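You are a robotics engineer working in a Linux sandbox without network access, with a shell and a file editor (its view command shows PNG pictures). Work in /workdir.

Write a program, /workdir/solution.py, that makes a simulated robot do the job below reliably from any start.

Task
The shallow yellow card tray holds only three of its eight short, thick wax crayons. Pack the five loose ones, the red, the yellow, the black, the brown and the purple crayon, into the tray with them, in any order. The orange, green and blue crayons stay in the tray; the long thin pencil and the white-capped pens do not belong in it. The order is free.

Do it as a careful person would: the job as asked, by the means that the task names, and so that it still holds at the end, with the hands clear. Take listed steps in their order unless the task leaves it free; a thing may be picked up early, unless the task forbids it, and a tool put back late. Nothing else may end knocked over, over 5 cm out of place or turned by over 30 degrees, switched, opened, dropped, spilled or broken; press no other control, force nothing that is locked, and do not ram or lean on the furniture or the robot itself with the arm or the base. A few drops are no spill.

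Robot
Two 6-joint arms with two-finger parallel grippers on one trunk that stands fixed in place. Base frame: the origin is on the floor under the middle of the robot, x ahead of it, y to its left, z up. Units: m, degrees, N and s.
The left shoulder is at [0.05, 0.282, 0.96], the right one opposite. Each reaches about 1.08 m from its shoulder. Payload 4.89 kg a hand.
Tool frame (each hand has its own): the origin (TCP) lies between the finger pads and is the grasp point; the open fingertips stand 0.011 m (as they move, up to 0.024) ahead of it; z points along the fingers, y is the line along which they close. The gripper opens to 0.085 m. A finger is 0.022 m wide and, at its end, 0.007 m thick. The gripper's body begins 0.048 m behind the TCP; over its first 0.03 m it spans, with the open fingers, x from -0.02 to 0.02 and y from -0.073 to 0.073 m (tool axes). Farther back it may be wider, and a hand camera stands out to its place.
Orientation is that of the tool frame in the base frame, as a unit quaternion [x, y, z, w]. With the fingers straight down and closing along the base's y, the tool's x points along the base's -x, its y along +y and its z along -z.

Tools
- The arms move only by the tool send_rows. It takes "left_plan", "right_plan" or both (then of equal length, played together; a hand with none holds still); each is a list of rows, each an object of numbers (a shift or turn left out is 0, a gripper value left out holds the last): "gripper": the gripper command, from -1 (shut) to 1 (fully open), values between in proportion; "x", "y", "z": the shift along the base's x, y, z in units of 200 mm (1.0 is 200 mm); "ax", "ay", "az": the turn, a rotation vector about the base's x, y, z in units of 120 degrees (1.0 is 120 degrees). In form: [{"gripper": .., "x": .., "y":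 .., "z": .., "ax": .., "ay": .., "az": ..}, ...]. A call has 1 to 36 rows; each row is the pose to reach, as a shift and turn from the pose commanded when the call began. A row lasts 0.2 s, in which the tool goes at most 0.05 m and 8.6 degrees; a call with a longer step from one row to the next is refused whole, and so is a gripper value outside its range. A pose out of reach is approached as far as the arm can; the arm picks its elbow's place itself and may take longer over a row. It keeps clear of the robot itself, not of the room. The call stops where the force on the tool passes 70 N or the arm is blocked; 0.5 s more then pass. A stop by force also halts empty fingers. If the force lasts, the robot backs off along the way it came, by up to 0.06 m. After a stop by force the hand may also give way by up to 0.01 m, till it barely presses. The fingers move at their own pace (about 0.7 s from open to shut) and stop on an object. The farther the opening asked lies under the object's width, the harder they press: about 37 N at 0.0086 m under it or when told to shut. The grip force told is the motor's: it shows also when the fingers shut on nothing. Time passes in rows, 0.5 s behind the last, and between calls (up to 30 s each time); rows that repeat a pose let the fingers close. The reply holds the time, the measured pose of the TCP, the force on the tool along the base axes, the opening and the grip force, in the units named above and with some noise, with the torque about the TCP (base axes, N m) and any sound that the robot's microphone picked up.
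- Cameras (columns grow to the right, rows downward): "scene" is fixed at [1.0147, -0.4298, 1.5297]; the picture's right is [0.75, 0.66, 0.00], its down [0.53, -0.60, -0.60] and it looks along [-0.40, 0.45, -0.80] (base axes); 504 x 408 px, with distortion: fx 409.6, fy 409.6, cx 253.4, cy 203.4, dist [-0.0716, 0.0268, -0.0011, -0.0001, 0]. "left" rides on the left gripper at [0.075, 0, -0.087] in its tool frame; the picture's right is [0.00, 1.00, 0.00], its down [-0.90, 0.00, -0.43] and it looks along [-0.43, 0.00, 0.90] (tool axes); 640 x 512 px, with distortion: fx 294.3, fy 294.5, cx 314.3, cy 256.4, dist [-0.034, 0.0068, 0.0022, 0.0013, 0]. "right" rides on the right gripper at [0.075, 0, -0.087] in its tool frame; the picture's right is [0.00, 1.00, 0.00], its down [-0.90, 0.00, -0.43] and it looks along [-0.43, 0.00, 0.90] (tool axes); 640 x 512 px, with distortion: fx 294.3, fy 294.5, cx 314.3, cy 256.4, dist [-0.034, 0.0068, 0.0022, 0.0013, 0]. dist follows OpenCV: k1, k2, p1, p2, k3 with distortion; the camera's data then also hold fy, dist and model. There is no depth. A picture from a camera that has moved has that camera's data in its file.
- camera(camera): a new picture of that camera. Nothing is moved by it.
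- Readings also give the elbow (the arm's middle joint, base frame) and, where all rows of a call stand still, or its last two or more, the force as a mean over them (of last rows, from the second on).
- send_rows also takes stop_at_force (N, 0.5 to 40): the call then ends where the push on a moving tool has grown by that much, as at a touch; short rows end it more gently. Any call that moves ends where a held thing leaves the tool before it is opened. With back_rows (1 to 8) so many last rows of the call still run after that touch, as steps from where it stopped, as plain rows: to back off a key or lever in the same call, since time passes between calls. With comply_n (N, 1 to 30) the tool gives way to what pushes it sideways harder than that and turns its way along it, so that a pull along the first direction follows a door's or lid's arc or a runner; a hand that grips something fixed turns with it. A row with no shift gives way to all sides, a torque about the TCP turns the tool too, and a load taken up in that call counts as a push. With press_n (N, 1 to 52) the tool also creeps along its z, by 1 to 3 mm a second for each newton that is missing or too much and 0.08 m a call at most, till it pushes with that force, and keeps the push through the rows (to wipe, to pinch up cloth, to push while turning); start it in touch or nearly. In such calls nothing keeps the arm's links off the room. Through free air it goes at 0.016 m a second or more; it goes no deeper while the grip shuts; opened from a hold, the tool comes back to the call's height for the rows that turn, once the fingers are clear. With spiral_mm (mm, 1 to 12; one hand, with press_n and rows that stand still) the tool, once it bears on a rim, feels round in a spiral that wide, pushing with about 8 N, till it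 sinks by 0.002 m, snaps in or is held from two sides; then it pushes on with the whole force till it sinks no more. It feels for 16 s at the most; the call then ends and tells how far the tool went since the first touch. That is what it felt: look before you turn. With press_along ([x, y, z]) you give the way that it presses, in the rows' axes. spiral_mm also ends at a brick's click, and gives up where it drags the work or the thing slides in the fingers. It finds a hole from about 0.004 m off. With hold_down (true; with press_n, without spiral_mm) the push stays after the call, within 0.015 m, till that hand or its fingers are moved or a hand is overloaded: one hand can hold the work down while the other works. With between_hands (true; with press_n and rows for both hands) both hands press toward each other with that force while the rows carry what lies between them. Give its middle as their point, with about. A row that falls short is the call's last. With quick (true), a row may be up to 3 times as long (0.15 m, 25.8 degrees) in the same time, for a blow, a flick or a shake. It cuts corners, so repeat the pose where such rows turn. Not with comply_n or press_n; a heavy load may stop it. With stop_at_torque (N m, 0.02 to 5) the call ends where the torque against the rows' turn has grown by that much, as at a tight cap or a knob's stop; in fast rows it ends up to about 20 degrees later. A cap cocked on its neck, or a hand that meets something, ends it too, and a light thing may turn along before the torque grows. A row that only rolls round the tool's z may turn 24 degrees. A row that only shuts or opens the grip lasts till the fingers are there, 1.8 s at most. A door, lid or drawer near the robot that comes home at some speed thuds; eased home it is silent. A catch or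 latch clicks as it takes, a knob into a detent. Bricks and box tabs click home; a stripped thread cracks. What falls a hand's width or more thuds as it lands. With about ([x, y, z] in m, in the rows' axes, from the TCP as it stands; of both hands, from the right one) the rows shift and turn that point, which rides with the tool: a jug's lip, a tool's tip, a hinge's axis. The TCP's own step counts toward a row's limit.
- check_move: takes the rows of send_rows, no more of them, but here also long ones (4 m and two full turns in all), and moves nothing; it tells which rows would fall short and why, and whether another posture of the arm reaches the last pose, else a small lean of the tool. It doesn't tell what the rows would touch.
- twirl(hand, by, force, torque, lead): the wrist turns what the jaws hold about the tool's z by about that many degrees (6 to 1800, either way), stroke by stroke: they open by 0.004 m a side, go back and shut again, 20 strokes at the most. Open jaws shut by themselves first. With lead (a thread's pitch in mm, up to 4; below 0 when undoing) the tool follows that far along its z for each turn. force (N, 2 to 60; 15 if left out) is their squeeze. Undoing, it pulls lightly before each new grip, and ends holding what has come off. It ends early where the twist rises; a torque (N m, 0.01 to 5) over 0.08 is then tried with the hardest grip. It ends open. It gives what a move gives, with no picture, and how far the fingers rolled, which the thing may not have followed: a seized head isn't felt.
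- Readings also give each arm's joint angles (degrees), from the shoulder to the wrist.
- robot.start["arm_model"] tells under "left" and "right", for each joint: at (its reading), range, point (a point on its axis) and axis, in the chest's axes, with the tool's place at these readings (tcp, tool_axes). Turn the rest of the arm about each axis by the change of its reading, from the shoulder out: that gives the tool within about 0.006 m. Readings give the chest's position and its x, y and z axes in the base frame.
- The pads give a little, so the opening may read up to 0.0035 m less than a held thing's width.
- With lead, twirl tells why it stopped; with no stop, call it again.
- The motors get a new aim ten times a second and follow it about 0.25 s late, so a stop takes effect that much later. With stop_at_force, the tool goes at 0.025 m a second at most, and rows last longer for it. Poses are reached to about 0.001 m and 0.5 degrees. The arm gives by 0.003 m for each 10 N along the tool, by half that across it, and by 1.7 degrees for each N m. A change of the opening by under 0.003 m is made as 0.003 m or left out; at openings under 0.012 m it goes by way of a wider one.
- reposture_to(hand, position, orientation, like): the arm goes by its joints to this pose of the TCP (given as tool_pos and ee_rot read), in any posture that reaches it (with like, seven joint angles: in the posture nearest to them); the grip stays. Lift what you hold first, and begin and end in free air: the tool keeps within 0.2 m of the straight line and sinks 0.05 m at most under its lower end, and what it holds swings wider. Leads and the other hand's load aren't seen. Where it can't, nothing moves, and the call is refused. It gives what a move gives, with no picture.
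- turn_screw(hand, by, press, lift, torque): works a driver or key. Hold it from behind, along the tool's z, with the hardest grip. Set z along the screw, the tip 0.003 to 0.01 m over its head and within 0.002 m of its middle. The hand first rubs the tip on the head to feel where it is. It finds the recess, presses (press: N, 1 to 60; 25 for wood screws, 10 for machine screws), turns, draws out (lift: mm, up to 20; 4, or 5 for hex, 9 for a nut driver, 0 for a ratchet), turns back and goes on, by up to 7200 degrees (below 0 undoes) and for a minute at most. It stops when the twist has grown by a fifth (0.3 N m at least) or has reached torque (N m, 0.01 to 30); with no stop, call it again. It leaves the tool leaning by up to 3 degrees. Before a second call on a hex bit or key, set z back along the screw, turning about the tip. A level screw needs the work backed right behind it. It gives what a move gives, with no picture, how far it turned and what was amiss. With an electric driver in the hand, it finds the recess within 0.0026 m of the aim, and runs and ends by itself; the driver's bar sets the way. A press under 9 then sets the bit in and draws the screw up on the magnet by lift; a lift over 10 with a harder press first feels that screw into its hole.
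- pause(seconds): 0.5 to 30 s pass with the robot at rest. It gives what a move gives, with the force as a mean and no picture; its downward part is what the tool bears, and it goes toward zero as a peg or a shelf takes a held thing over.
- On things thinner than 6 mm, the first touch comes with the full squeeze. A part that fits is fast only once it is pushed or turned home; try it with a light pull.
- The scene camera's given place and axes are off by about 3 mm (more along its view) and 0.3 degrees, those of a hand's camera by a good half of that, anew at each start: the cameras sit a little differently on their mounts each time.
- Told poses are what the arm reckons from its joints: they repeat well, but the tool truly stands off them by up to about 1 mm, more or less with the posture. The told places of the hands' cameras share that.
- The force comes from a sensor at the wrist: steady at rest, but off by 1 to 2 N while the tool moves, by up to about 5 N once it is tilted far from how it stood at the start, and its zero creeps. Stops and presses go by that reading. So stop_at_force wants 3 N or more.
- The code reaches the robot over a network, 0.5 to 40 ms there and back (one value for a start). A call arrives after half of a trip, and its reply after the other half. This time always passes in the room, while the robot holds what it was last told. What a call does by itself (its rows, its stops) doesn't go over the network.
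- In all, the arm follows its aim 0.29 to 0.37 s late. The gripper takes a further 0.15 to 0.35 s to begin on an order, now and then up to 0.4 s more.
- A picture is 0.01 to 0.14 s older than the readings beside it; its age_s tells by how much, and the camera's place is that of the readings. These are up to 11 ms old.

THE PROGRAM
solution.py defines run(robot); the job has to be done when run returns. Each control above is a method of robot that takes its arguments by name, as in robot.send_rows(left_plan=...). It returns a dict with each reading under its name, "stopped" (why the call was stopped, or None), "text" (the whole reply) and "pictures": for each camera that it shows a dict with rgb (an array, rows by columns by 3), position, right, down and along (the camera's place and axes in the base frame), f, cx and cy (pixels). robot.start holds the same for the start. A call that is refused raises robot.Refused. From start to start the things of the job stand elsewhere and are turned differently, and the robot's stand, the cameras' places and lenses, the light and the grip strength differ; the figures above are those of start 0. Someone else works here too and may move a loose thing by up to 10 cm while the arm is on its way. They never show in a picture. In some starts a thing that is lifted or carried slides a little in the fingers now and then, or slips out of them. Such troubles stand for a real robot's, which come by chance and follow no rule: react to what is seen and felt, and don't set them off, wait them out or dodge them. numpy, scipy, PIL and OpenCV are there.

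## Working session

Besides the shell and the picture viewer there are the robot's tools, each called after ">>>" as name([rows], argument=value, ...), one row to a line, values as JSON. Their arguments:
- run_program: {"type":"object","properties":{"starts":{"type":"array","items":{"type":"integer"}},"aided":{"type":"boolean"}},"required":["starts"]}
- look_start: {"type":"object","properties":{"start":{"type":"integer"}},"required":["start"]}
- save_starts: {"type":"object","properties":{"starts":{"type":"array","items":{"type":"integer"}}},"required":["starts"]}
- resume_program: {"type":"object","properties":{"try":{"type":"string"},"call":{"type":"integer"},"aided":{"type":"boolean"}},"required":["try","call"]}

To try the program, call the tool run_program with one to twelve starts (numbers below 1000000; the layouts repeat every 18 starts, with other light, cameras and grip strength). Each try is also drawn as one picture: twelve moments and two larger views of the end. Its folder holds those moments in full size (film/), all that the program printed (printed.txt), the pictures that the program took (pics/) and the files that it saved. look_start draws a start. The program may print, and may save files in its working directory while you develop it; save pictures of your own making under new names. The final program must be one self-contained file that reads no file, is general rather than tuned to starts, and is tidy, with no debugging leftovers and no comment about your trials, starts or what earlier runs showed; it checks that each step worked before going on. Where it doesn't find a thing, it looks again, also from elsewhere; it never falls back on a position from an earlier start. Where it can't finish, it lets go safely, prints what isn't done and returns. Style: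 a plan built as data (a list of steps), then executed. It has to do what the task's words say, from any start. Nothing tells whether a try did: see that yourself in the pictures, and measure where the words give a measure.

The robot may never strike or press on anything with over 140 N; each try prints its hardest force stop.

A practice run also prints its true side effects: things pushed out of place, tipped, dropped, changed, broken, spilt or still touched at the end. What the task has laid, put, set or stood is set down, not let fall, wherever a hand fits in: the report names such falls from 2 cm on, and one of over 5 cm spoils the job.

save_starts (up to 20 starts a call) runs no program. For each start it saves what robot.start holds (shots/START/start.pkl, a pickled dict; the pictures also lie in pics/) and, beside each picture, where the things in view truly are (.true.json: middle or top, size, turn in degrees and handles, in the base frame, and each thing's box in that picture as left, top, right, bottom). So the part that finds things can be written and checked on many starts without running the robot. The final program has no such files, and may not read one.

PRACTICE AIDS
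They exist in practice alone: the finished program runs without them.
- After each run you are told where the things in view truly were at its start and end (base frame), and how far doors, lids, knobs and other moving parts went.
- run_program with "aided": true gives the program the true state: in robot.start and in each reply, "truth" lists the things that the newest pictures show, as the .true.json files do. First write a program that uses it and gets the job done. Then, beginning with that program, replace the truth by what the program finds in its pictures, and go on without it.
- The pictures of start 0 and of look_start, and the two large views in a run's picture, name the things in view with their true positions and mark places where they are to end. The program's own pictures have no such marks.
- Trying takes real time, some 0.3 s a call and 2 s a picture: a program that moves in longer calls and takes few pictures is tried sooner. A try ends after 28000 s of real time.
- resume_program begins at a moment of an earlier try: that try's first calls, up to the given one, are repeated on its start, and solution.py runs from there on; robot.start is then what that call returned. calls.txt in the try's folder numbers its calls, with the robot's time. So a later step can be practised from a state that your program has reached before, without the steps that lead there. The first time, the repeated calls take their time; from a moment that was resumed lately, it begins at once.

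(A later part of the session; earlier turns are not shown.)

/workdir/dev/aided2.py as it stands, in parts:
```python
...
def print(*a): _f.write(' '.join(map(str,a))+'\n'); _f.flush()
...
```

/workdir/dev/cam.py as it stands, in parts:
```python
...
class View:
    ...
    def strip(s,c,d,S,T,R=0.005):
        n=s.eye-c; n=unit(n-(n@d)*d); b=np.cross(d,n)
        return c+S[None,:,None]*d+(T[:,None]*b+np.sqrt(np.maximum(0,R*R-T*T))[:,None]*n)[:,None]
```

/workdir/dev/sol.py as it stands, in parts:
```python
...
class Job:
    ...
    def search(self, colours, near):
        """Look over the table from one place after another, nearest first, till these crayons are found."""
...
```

```bash
cd /workdir/dev; cat > summ.py <<'E'
import sys,glob,re,ast,numpy as np
for d in sorted(sum((glob.glob(f'/workdir/runs/{a}*') for a in sys.argv[1:]),[])):
    T=open(d+'/trace.txt').read().splitlines()
    st=[l for l in T if l.startswith('   take_stock')]
    if not st: print(d,'no stock'); continue
    P=[ast.literal_eval(l[len('   take_stock '):]) for l in st]; a,b=P[0],P[-1]
    held=[l for l in T if 'held gap' in l]
    g=[float(l.split()[2]) for l in held]; mv=[float(l.split()[-1]) for l in held]; c=[ast.literal_eval(re.search(r'contrast (\[.*?\])',l)[1]) for l in held]
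    fd=[float(l.split()[1]) for l in T if l.startswith('   feel_down')]
    ang=np.array([ast.literal_eval(re.search(r'\] (\[.*?\]) err',l)[1]) for l in T if ' err ' in l]); elb=min(float(re.search(r'elb (\S+)',l)[1]) for l in T if ' err ' in l)
    print(d.split('/')[-1],'looks',sum('   look' in l for l in T),'row',len(b[3]),'last u',b[3][-1][1],'slant',max(x[2] for x in b[3]),'|v|',max(np.abs(p[5]).max() for p in P if p[5]),'tray moved',np.round(np.subtract(b[0],a[0])[:2]).tolist(),round((b[1]-a[1]+90)%180-90,1),'gap',g,'mv',mv,'c',np.min(c,0).tolist(),'touch',min(fd),max(fd),'lean',np.abs(ang).max(0)[1:].tolist(),'elb',elb)
    for i,l in enumerate(T):
        if 'TROUBLE' in l or 'sound' in l or ('stopped' in l and 'changed by as much' not in l): print('     ',i+1,l.strip()[:260])
E
python summ.py 006
```

```text
006_start100 looks 24 row 8 last u 33.4 slant 0.9 |v| 0.9 tray moved [0.0, -0.0] -0.1 gap [53.1, 54.5, 53.5, 53.2, 53.4] mv [-1.1, 2.7, 1.0, -0.0, -0.3] c [0.75, 0.38] touch -0.2 1.3 lean [0.0, 20.0] elb 25.7
006_start101 looks 25 row 8 last u 34.0 slant 1.5 |v| 0.5 tray moved [-0.0, -2.0] 0.0 gap [52.8, 52.8, 52.6, 52.9, 52.9] mv [-0.7, -0.5, -0.8, -1.0, -0.7] c [0.91, 0.53] touch -0.2 1.3 lean [0.0, 1.0] elb 43.3
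006_start102 looks 23 row 8 last u 35.2 slant 0.6 |v| 0.6 tray moved [1.0, -3.0] -0.2 gap [53.9, 53.5, 53.7, 54.0, 53.7] mv [0.7, -0.4, 0.4, 0.3, -0.1] c [0.95, 0.55] touch -0.6 0.7 lean [0.0, 0.0] elb 26.4
```

>>> run_program(starts=[1003,2004,3005,40006,50007,60008,700009,800010,900011,123456,234567,345678])

```text
start 1003: the program ran to its end; ended at 298 s after 185 calls; force stops 0; side effects: none; picture: runs/007_start1003/film.png
truly, at the start (base frame, m): wax crayon middle [0.8, 0.3, 0.765], turned -90.0 degrees; crayon tray inside top [0.775, 0.109, 0.762], turned -30.0 degrees; wax crayon middle [0.8, 0.23, 0.765], turned -90.0 degrees; wax crayon middle [0.8, -0.03, 0.765], turned -90.0 degrees; wax crayon middle [0.8, -0.1, 0.765], turned -90.0 degrees; wax crayon middle [0.8, -0.17, 0.765], turned -90.0 degrees; wax crayon middle [0.725, 0.138, 0.767], turned -30.0 degrees; wax crayon middle [0.735, 0.132, 0.767], turned 150.0 degrees; wax crayon middle [0.745, 0.126, 0.767], turned -30.0 degrees; right table drawer middle [0.856, -0.21, 0.665], slid to 0.0 (shut 0.0, open 0.3); crayon tray middle [0.775, 0.109, 0.769], turned -30.0 degrees; medium paper disc middle [0.97, -0.275, 0.76], its own corners [[0.943, -0.263, 0.76], [0.957, -0.303, 0.76], [0.997, -0.288, 0.76], [0.983, -0.248, 0.76]], 100% lying open; large paper disc middle [0.975, -0.185, 0.76], its own corners [[0.947, -0.157, 0.76], [0.947, -0.213, 0.76], [1.003, -0.213, 0.76], [1.004, -0.157, 0.76]], 100% lying open; small paper disc middle [0.965, -0.347, 0.76], its own corners [[0.945, -0.346, 0.76], [0.963, -0.367, 0.76], [0.985, -0.349, 0.76], [0.967, -0.327, 0.76]], 100% lying open
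truly, at the end (base frame, m): wax crayon middle [0.807, 0.091, 0.767], turned -30.0 degrees; crayon tray inside top [0.776, 0.108, 0.762], turned -30.0 degrees; wax crayon middle [0.787, 0.102, 0.767], turned -30.0 degrees; wax crayon middle [0.756, 0.12, 0.767], turned -30.0 degrees; wax crayon middle [0.768, 0.113, 0.767], turned -30.0 degrees; wax crayon middle [0.777, 0.107, 0.767], turned 150.0 degrees; wax crayon middle [0.726, 0.137, 0.767], turned -30.0 degrees; wax crayon middle [0.737, 0.131, 0.767], turned 150.0 degrees
truly, parts that move: right table drawer slides from 0 (shut) to 300 (open) mm: 0 at the start, 0 to 0 on the way, 0 at the end; compass head turns from 0 (shut) to 48 (open) degrees: 11.8 at the start, 11.8 to 11.8 on the way, 11.8 at the end; compass needle leg turns from 6 (shut) to 90 (open) degrees: 23.6 at the start, 23.6 to 23.6 on the way, 23.6 at the end; compass clamp nut turns from 0 (shut) to 180 (open) degrees: 0 at the start, 0 to 0 on the way, 0 at the end; silver safety pin point turns from 0 (shut) to 28 (open) degrees: 0 at the start, 0 to 0 on the way, 0 at the end
pick: the fingers missed the orange crayon
All eight crayons lie in the tray.

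start 2004: the program ran to its end; ended at 297 s after 185 calls; force stops 0; side effects: none; picture: runs/007_start2004/film.png
truly, at the start (base frame, m): wax crayon middle [0.85, 0.25, 0.765], turned -90.0 degrees; crayon tray inside top [0.916, 0.056, 0.762], turned 76.0 degrees; wax crayon middle [0.85, 0.18, 0.765], turned -90.0 degrees; wax crayon middle [0.85, -0.08, 0.765], turned -90.0 degrees; wax crayon middle [0.85, -0.15, 0.765], turned -90.0 degrees; wax crayon middle [0.85, -0.22, 0.765], turned -90.0 degrees; wax crayon middle [0.902, -0.001, 0.767], turned 76.0 degrees
truly, at the end (base frame, m): wax crayon middle [0.924, 0.077, 0.767], turned -104.0 degrees; crayon tray inside top [0.916, 0.055, 0.762], turned 76.0 degrees; wax crayon middle [0.916, 0.054, 0.767], turned 76.0 degrees; wax crayon middle [0.909, 0.026, 0.767], turned 76.0 degrees; wax crayon middle [0.912, 0.035, 0.767], turned 76.0 degrees; wax crayon middle [0.915, 0.044, 0.767], turned -104.0 degrees
truly, parts that move: compass head turns from 0 (shut) to 48 (open) degrees: 11.8 at the start, 11.8 to 11.8 on the way, 11.8 at the end; compass needle leg turns from 6 (shut) to 90 (open) degrees: 23.6 at the start, 23.6 to 23.6 on the way, 23.6 at the end; left table drawer slides from 0 (shut) to 300 (open) mm: 0 at the start, 0 to 0 on the way, 0 at the end; compass clamp nut turns from 0 (shut) to 180 (open) degrees: 0 at the start, 0 to 0 on the way, 0 at the end; right table drawer slides from 0 (shut) to 300 (open) mm: 0 at the start, 0 to 0 on the way, 0 at the end
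check_all: not all crayons lie in the tray
All eight crayons lie in the tray.

start 3005: the program ran to its end; ended at 319 s after 203 calls; force stops 0; side effects: none; picture: runs/007_start3005/film.png
truly, at the start (base frame, m): wax crayon middle [0.85, 0.25, 0.765], turned -90.0 degrees; crayon tray inside top [0.912, 0.016, 0.762], turned 74.0 degrees; wax crayon middle [0.85, 0.18, 0.765], turned -90.0 degrees; wax crayon middle [0.85, -0.08, 0.765], turned -90.0 degrees; wax crayon middle [0.85, -0.15, 0.765], turned -90.0 degrees; wax crayon middle [0.85, -0.22, 0.765], turned -90.0 degrees; crayon tray middle [0.912, 0.016, 0.769], turned 74.0 degrees; wax crayon middle [0.903, -0.017, 0.767], turned 74.0 degrees; wax crayon middle [0.897, -0.04, 0.767], turned 74.0 degrees; wax crayon middle [0.899, -0.028, 0.767], turned -106.0 degrees
truly, at the end (base frame, m): wax crayon middle [0.924, 0.058, 0.767], turned -106.0 degrees; crayon tray inside top [0.914, 0.021, 0.762], turned 74.0 degrees; wax crayon middle [0.916, 0.032, 0.767], turned 74.0 degrees; wax crayon middle [0.908, -0.003, 0.767], turned -106.0 degrees; wax crayon middle [0.91, 0.007, 0.767], turned -106.0 degrees; wax crayon middle [0.914, 0.017, 0.767], turned -106.0 degrees
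truly, parts that move: compass head turns from 0 (shut) to 48 (open) degrees: 11.8 at the start, 11.8 to 11.8 on the way, 11.8 at the end; compass needle leg turns from 6 (shut) to 90 (open) degrees: 23.6 at the start, 23.6 to 23.6 on the way, 23.6 at the end; compass clamp nut turns from 0 (shut) to 180 (open) degrees: 0 at the start, 0 to 0 on the way, 0 at the end; right table drawer slides from 0 (shut) to 300 (open) mm: 0 at the start, 0 to 0 on the way, 0 at the end
pick: the fingers missed the orange crayon
check_all: not all crayons lie in the tray
pick: the fingers missed the orange crayon
All eight crayons lie in the tray.

start 40006: the program ran to its end; ended at 255 s after 166 calls; force stops 0; side effects: none; picture: runs/007_start40006/film.png
truly, at the start (base frame, m): wax crayon middle [0.8, 0.25, 0.765], turned -90.0 degrees; crayon tray inside top [0.877, 0.053, 0.762], turned 75.0 degrees; wax crayon middle [0.8, 0.18, 0.765], turned -90.0 degrees; wax crayon middle [0.8, -0.08, 0.765], turned -90.0 degrees; wax crayon middle [0.8, -0.15, 0.765], turned -90.0 degrees; wax crayon middle [0.8, -0.22, 0.765], turned -90.0 degrees; crayon tray middle [0.877, 0.053, 0.769], turned 75.0 degrees; wax crayon middle [0.869, 0.02, 0.767], turned 75.0 degrees; wax crayon middle [0.863, -0.003, 0.767], turned 75.0 degrees; wax crayon middle [0.865, 0.008, 0.767], turned -105.0 degrees
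truly, at the end (base frame, m): wax crayon middle [0.886, 0.085, 0.767], turned -104.0 degrees; crayon tray inside top [0.877, 0.053, 0.762], turned 75.0 degrees; wax crayon middle [0.88, 0.063, 0.767], turned -105.0 degrees; wax crayon middle [0.872, 0.032, 0.767], turned -105.0 degrees; wax crayon middle [0.874, 0.043, 0.767], turned 75.0 degrees; wax crayon middle [0.877, 0.053, 0.767], turned 75.0 degrees
truly, parts that move: compass head turns from 0 (shut) to 48 (open) degrees: 11.8 at the start, 11.8 to 11.8 on the way, 11.8 at the end; compass needle leg turns from 6 (shut) to 90 (open) degrees: 23.6 at the start, 23.6 to 23.6 on the way, 23.6 at the end; compass clamp nut turns from 0 (shut) to 180 (open) degrees: 0 at the start, 0 to 0 on the way, 0 at the end; right table drawer slides from 0 (shut) to 300 (open) mm: 0 at the start, 0 to 0 on the way, 0 at the end
All eight crayons lie in the tray.

start 50007: the program ran to its end; ended at 242 s after 167 calls; force stops 0; side effects: none; picture: runs/007_start50007/film.png
truly, at the start (base frame, m): wax crayon middle [0.75, 0.3, 0.765], turned -90.0 degrees; crayon tray inside top [0.806, 0.124, 0.762], turned 31.0 degrees; wax crayon middle [0.75, 0.23, 0.765], turned -90.0 degrees; wax crayon middle [0.75, -0.03, 0.765], turned -90.0 degrees; wax crayon middle [0.75, -0.1, 0.765], turned -90.0 degrees; wax crayon middle [0.75, -0.17, 0.765], turned -90.0 degrees; left table drawer middle [0.806, 0.41, 0.665], slid to 0.0 (shut 0.0, open 0.3); wax crayon middle [0.777, 0.106, 0.767], turned 31.0 degrees; wax crayon middle [0.756, 0.094, 0.767], turned 31.0 degrees; crayon tray middle [0.806, 0.124, 0.769], turned 31.0 degrees; wax crayon middle [0.766, 0.101, 0.767], turned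 -149.0 degrees; compass head middle [0.931, 0.199, 0.765], turned to 11.8 degrees (shut 0.0, open 48.0)
truly, at the end (base frame, m): wax crayon middle [0.796, 0.118, 0.767], turned 31.0 degrees; crayon tray inside top [0.806, 0.124, 0.762], turned 31.0 degrees; wax crayon middle [0.787, 0.112, 0.767], turned 30.0 degrees; wax crayon middle [0.806, 0.123, 0.767], turned 31.0 degrees; wax crayon middle [0.816, 0.129, 0.767], turned -149.0 degrees; wax crayon middle [0.835, 0.14, 0.767], turned -149.0 degrees
truly, parts that move: left table drawer slides from 0 (shut) to 300 (open) mm: 0 at the start, 0 to 0 on the way, 0 at the end; compass head turns from 0 (shut) to 48 (open) degrees: 11.8 at the start, 11.8 to 11.8 on the way, 11.8 at the end; compass needle leg turns from 6 (shut) to 90 (open) degrees: 23.6 at the start, 23.6 to 23.6 on the way, 23.6 at the end; compass clamp nut turns from 0 (shut) to 180 (open) degrees: 0 at the start, 0 to 0 on the way, 0 at the end; right table drawer slides from 0 (shut) to 300 (open) mm: 0 at the start, 0 to 0 on the way, 0 at the end
All eight crayons lie in the tray.

start 60008: the program ran to its end; ended at 268 s after 170 calls; force stops 0; side effects: none; picture: runs/007_start60008/film.png
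truly, at the start (base frame, m): wax crayon middle [0.85, 0.25, 0.765], turned -90.0 degrees; crayon tray inside top [0.758, 0.035, 0.762], turned -168.0 degrees; wax crayon middle [0.85, 0.18, 0.765], turned -90.0 degrees; wax crayon middle [0.85, -0.08, 0.765], turned -90.0 degrees; wax crayon middle [0.85, -0.15, 0.765], turned -90.0 degrees; wax crayon middle [0.85, -0.22, 0.765], turned -90.0 degrees; small paper disc middle [1.015, -0.397, 0.76], its own corners [[0.995, -0.396, 0.76], [1.013, -0.417, 0.76], [1.035, -0.399, 0.76], [1.017, -0.377, 0.76]], 100% lying open; medium paper disc middle [1.02, -0.325, 0.76], its own corners [[0.993, -0.313, 0.76], [1.007, -0.353, 0.76], [1.047, -0.338, 0.76], [1.033, -0.298, 0.76]], 100% lying open; right table drawer middle [0.906, -0.26, 0.665], slid to 0.0 (shut 0.0, open 0.3)
truly, at the end (base frame, m): wax crayon middle [0.77, 0.037, 0.767], turned -169.0 degrees; crayon tray inside top [0.758, 0.035, 0.762], turned -168.0 degrees; wax crayon middle [0.781, 0.04, 0.767], turned 12.0 degrees; wax crayon middle [0.757, 0.034, 0.767], turned -168.0 degrees; wax crayon middle [0.747, 0.032, 0.767], turned -168.0 degrees; wax crayon middle [0.725, 0.028, 0.767], turned -168.0 degrees
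truly, parts that move: right table drawer slides from 0 (shut) to 300 (open) mm: 0 at the start, 0 to 0 on the way, 0 at the end; compass head turns from 0 (shut) to 48 (open) degrees: 11.8 at the start, 11.8 to 11.8 on the way, 11.8 at the end; compass needle leg turns from 6 (shut) to 90 (open) degrees: 23.6 at the start, 23.6 to 23.6 on the way, 23.6 at the end; compass clamp nut turns from 0 (shut) to 180 (open) degrees: 0 at the start, 0 to 0 on the way, 0 at the end; left table drawer slides from 0 (shut) to 300 (open) mm: 0 at the start, 0 to 0 on the way, 0 at the end
All eight crayons lie in the tray.

start 700009: the program ran to its end; ended at 275 s after 170 calls; force stops 0; side effects: none; picture: runs/007_start700009/film.png
truly, at the start (base frame, m): wax crayon middle [0.8, 0.25, 0.765], turned -90.0 degrees; crayon tray inside top [0.888, 0.054, 0.762], turned -11.0 degrees; wax crayon middle [0.8, 0.18, 0.765], turned -90.0 degrees; wax crayon middle [0.8, -0.08, 0.765], turned -90.0 degrees; wax crayon middle [0.8, -0.15, 0.765], turned -90.0 degrees; wax crayon middle [0.8, -0.22, 0.765], turned -90.0 degrees; wax crayon middle [0.831, 0.064, 0.767], turned -11.0 degrees; wax crayon middle [0.843, 0.063, 0.767], turned 169.0 degrees; wax crayon middle [0.855, 0.06, 0.767], turned -11.0 degrees; right table drawer middle [0.856, -0.26, 0.665], slid to 0.0 (shut 0.0, open 0.3)
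truly, at the end (base frame, m): wax crayon middle [0.921, 0.048, 0.767], turned -11.0 degrees; crayon tray inside top [0.887, 0.054, 0.762], turned -11.0 degrees; wax crayon middle [0.897, 0.052, 0.767], turned -11.0 degrees; wax crayon middle [0.865, 0.058, 0.767], turned 169.0 degrees; wax crayon middle [0.878, 0.057, 0.767], turned 170.0 degrees; wax crayon middle [0.887, 0.054, 0.767], turned -10.0 degrees
truly, parts that move: right table drawer slides from 0 (shut) to 300 (open) mm: 0 at the start, 0 to 0 on the way, 0 at the end; compass head turns from 0 (shut) to 48 (open) degrees: 11.8 at the start, 11.8 to 11.8 on the way, 11.8 at the end; compass needle leg turns from 6 (shut) to 90 (open) degrees: 23.6 at the start, 23.6 to 23.6 on the way, 23.6 at the end; compass clamp nut turns from 0 (shut) to 180 (open) degrees: 0 at the start, 0 to 0 on the way, 0 at the end
All eight crayons lie in the tray.

start 800010: the program ran to its end; ended at 773 s after 472 calls; force stops 0; side effects: none; picture: runs/007_start800010/film.png
truly, at the start (base frame, m): wax crayon middle [0.8, 0.2, 0.765], turned -90.0 degrees; crayon tray inside top [0.771, -0.02, 0.762], turned -70.0 degrees; wax crayon middle [0.8, 0.13, 0.765], turned -90.0 degrees; wax crayon middle [0.8, -0.13, 0.765], turned -90.0 degrees; wax crayon middle [0.8, -0.2, 0.765], turned -90.0 degrees; wax crayon middle [0.8, -0.27, 0.765], turned -90.0 degrees; wax crayon middle [0.751, 0.034, 0.767], turned -70.0 degrees; wax crayon middle [0.755, 0.023, 0.767], turned 110.0 degrees; wax crayon middle [0.759, 0.012, 0.767], turned -70.0 degrees; crayon tray middle [0.771, -0.02, 0.769], turned -70.0 degrees; left table drawer middle [0.856, 0.31, 0.665], slid to 0.0 (shut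 0.0, open 0.3); compass head middle [0.981, 0.099, 0.765], turned to 11.8 degrees (shut 0.0, open 48.0); compass needle leg middle [1.02, 0.096, 0.764], turned to 23.6 degrees (shut 6.0, open 90.0); drawing sheet middle [1.038, 0.318, 0.76], its own corners [[0.937, 0.469, 0.76], [0.929, 0.172, 0.76], [1.139, 0.167, 0.76], [1.147, 0.463, 0.76]], 100% lying open; drawing compass middle [1.013, 0.075, 0.765], turned -90.0 degrees; short pencil middle [1.025, 0.062, 0.765], turned -15.0 degrees
truly, at the end (base frame, m): wax crayon middle [0.762, 0.003, 0.767], turned 111.0 degrees; crayon tray inside top [0.771, -0.019, 0.762], turned -70.0 degrees; wax crayon middle [0.8, 0.13, 0.765], turned -90.0 degrees; wax crayon middle [0.767, -0.01, 0.767], turned -70.0 degrees; wax crayon middle [0.771, -0.019, 0.767], turned -70.0 degrees; wax crayon middle [0.774, -0.029, 0.767], turned -69.0 degrees
truly, parts that move: left table drawer slides from 0 (shut) to 300 (open) mm: 0 at the start, 0 to 0 on the way, 0 at the end; compass head turns from 0 (shut) to 48 (open) degrees: 11.8 at the start, 11.8 to 11.8 on the way, 11.8 at the end; compass needle leg turns from 6 (shut) to 90 (open) degrees: 23.6 at the start, 23.6 to 23.6 on the way, 23.6 at the end; compass clamp nut turns from 0 (shut) to 180 (open) degrees: 0 at the start, 0 to 0 on the way, 0 at the end; right table drawer slides from 0 (shut) to 300 (open) mm: 0 at the start, 0 to 0 on the way, 0 at the end; silver safety pin point turns from 0 (shut) to 28 (open) degrees: 0 at the start, 0 to 0 on the way, 0 at the end
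pick: the yellow crayon is nowhere to be seen
pick: the yellow crayon is nowhere to be seen
pick: the yellow crayon is nowhere to be seen
pick: the yellow crayon is nowhere to be seen
pick: the yellow crayon is nowhere to be seen
Not done; not seen to lie in the tray: yellow.

start 900011: the program ran to its end; ended at 255 s after 172 calls; force stops 0; side effects: none; picture: runs/007_start900011/film.png
truly, at the start (base frame, m): wax crayon middle [0.75, 0.25, 0.765], turned -90.0 degrees; crayon tray inside top [0.777, 0.039, 0.762], turned -35.0 degrees; wax crayon middle [0.75, 0.18, 0.765], turned -90.0 degrees; wax crayon middle [0.75, -0.08, 0.765], turned -90.0 degrees; wax crayon middle [0.75, -0.15, 0.765], turned -90.0 degrees; wax crayon middle [0.75, -0.22, 0.765], turned -90.0 degrees; wax crayon middle [0.729, 0.072, 0.767], turned -35.0 degrees; wax crayon middle [0.74, 0.066, 0.767], turned 145.0 degrees; wax crayon middle [0.749, 0.058, 0.767], turned -35.0 degrees; right table drawer middle [0.806, -0.26, 0.665], slid to 0.0 (shut 0.0, open 0.3); crayon tray middle [0.777, 0.039, 0.769], turned -35.0 degrees; large paper disc middle [0.925, -0.235, 0.76], its own corners [[0.897, -0.207, 0.76], [0.897, -0.263, 0.76], [0.953, -0.263, 0.76], [0.954, -0.207, 0.76]], 100% lying open; medium paper disc middle [0.92, -0.325, 0.76], its own corners [[0.893, -0.313, 0.76], [0.907, -0.353, 0.76], [0.947, -0.338, 0.76], [0.933, -0.298, 0.76]], 100% lying open; small paper disc middle [0.915, -0.397, 0.76], its own corners [[0.895, -0.395, 0.76], [0.913, -0.417, 0.76], [0.935, -0.399, 0.76], [0.917, -0.377, 0.76]], 100% lying open
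truly, at the end (base frame, m): wax crayon middle [0.766, 0.046, 0.767], turned 145.0 degrees; crayon tray inside top [0.777, 0.039, 0.762], turned -35.0 degrees; wax crayon middle [0.759, 0.052, 0.767], turned 145.0 degrees; wax crayon middle [0.777, 0.038, 0.767], turned -35.0 degrees; wax crayon middle [0.787, 0.033, 0.767], turned -35.0 degrees; wax crayon middle [0.806, 0.02, 0.767], turned -35.0 degrees; small paper disc middle [0.915, -0.397, 0.76], its own corners [[0.895, -0.395, 0.76], [0.913, -0.417, 0.76], [0.935, -0.399, 0.76], [0.917, -0.377, 0.76]], 100% lying open; right table drawer middle [0.806, -0.26, 0.665], slid to 0.0 (shut 0.0, open 0.3); medium paper disc middle [0.92, -0.325, 0.76], its own corners [[0.893, -0.313, 0.76], [0.907, -0.353, 0.76], [0.947, -0.338, 0.76], [0.933, -0.298, 0.76]], 100% lying open
truly, parts that move: right table drawer slides from 0 (shut) to 300 (open) mm: 0 at the start, 0 to 0 on the way, 0 at the end; compass head turns from 0 (shut) to 48 (open) degrees: 11.8 at the start, 11.8 to 11.8 on the way, 11.8 at the end; compass clamp nut turns from 0 (shut) to 180 (open) degrees: 0 at the start, 0 to 0 on the way, 0 at the end; compass needle leg turns from 6 (shut) to 90 (open) degrees: 23.6 at the start, 23.6 to 23.6 on the way, 23.6 at the end; silver safety pin point turns from 0 (shut) to 28 (open) degrees: 0 at the start, 0 to 0 on the way, 0 at the end
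All eight crayons lie in the tray.

start 123456: the program ran to its end; ended at 249 s after 168 calls; force stops 0; side effects: none; picture: runs/007_start123456/film.png
truly, at the start (base frame, m): wax crayon middle [0.8, 0.25, 0.765], turned -90.0 degrees; crayon tray inside top [0.774, 0.028, 0.762], turned -69.0 degrees; wax crayon middle [0.8, 0.18, 0.765], turned -90.0 degrees; wax crayon middle [0.8, -0.08, 0.765], turned -90.0 degrees; wax crayon middle [0.8, -0.15, 0.765], turned -90.0 degrees; wax crayon middle [0.8, -0.22, 0.765], turned -90.0 degrees; wax crayon middle [0.753, 0.082, 0.767], turned -69.0 degrees; wax crayon middle [0.758, 0.071, 0.767], turned 111.0 degrees; wax crayon middle [0.761, 0.059, 0.767], turned -69.0 degrees; crayon tray middle [0.774, 0.028, 0.769], turned -69.0 degrees; right table drawer middle [0.856, -0.26, 0.665], slid to 0.0 (shut 0.0, open 0.3)
truly, at the end (base frame, m): wax crayon middle [0.77, 0.038, 0.767], turned -69.0 degrees; crayon tray inside top [0.774, 0.028, 0.762], turned -69.0 degrees; wax crayon middle [0.766, 0.051, 0.767], turned -69.0 degrees; wax crayon middle [0.773, 0.028, 0.767], turned 111.0 degrees; wax crayon middle [0.778, 0.017, 0.767], turned -68.0 degrees; wax crayon middle [0.787, -0.005, 0.767], turned -68.0 degrees
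truly, parts that move: right table drawer slides from 0 (shut) to 300 (open) mm: 0 at the start, 0 to 0 on the way, 0 at the end; compass head turns from 0 (shut) to 48 (open) degrees: 11.8 at the start, 11.8 to 11.8 on the way, 11.8 at the end; compass needle leg turns from 6 (shut) to 90 (open) degrees: 23.6 at the start, 23.6 to 23.6 on the way, 23.6 at the end; compass clamp nut turns from 0 (shut) to 180 (open) degrees: 0 at the start, 0 to 0 on the way, 0 at the end; silver safety pin point turns from 0 (shut) to 28 (open) degrees: 0 at the start, 0 to 0 on the way, 0 at the end
All eight crayons lie in the tray.

start 234567: the program ran to its end; ended at 249 s after 170 calls; force stops 0; side effects: none; picture: runs/007_start234567/film.png
truly, at the start (base frame, m): wax crayon middle [0.85, 0.2, 0.765], turned -90.0 degrees; crayon tray inside top [0.866, -0.023, 0.762], turned -159.0 degrees; wax crayon middle [0.85, 0.13, 0.765], turned -90.0 degrees; wax crayon middle [0.85, -0.13, 0.765], turned -90.0 degrees; wax crayon middle [0.85, -0.2, 0.765], turned -90.0 degrees; wax crayon middle [0.85, -0.27, 0.765], turned -90.0 degrees; crayon tray middle [0.866, -0.023, 0.769], turned -159.0 degrees; wax crayon middle [0.898, -0.01, 0.767], turned -159.0 degrees; wax crayon middle [0.909, -0.007, 0.767], turned 21.0 degrees
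truly, at the end (base frame, m): wax crayon middle [0.834, -0.037, 0.767], turned -159.0 degrees; crayon tray inside top [0.866, -0.023, 0.762], turned -158.0 degrees; wax crayon middle [0.855, -0.028, 0.767], turned -159.0 degrees; wax crayon middle [0.887, -0.016, 0.767], turned -159.0 degrees; wax crayon middle [0.878, -0.019, 0.767], turned 21.0 degrees; wax crayon middle [0.868, -0.022, 0.767], turned 21.0 degrees
truly, parts that move: compass head turns from 0 (shut) to 48 (open) degrees: 11.8 at the start, 11.8 to 11.8 on the way, 11.8 at the end; compass clamp nut turns from 0 (shut) to 180 (open) degrees: 0 at the start, 0 to 0 on the way, 0 at the end; compass needle leg turns from 6 (shut) to 90 (open) degrees: 23.6 at the start, 23.6 to 23.6 on the way, 23.6 at the end; right table drawer slides from 0 (shut) to 300 (open) mm: 0 at the start, 0 to 0 on the way, 0 at the end; left table drawer slides from 0 (shut) to 300 (open) mm: 0 at the start, 0 to 0 on the way, 0 at the end; silver safety pin point turns from 0 (shut) to 28 (open) degrees: 0 at the start, 0 to 0 on the way, 0 at the end
All eight crayons lie in the tray.

start 345678: the program ran to its end; ended at 282 s after 181 calls; force stops 0; side effects: none; picture: runs/007_start345678/film.png
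truly, at the start (base frame, m): wax crayon middle [0.85, 0.25, 0.765], turned -90.0 degrees; crayon tray inside top [0.916, 0.056, 0.762], turned 76.0 degrees; wax crayon middle [0.85, 0.18, 0.765], turned -90.0 degrees; wax crayon middle [0.85, -0.08, 0.765], turned -90.0 degrees; wax crayon middle [0.85, -0.15, 0.765], turned -90.0 degrees; wax crayon middle [0.85, -0.22, 0.765], turned -90.0 degrees; left table drawer middle [0.906, 0.36, 0.665], slid to 0.0 (shut 0.0, open 0.3); crayon tray middle [0.916, 0.056, 0.769], turned 76.0 degrees
truly, at the end (base frame, m): wax crayon middle [0.925, 0.09, 0.767], turned -105.0 degrees; crayon tray inside top [0.916, 0.057, 0.762], turned 76.0 degrees; wax crayon middle [0.919, 0.067, 0.767], turned 76.0 degrees; wax crayon middle [0.912, 0.034, 0.767], turned -104.0 degrees; wax crayon middle [0.915, 0.046, 0.767], turned 76.0 degrees; wax crayon middle [0.917, 0.056, 0.767], turned -104.0 degrees
truly, parts that move: left table drawer slides from 0 (shut) to 300 (open) mm: 0 at the start, 0 to 0 on the way, 0 at the end; compass head turns from 0 (shut) to 48 (open) degrees: 11.8 at the start, 11.8 to 11.8 on the way, 11.8 at the end; compass needle leg turns from 6 (shut) to 90 (open) degrees: 23.6 at the start, 23.6 to 23.6 on the way, 23.6 at the end; compass clamp nut turns from 0 (shut) to 180 (open) degrees: 0 at the start, 0 to 0 on the way, 0 at the end; right table drawer slides from 0 (shut) to 300 (open) mm: 0 at the start, 0 to 0 on the way, 0 at the end
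check_all: not all crayons lie in the tray
pick: the fingers missed the orange crayon
All eight crayons lie in the tray.
```

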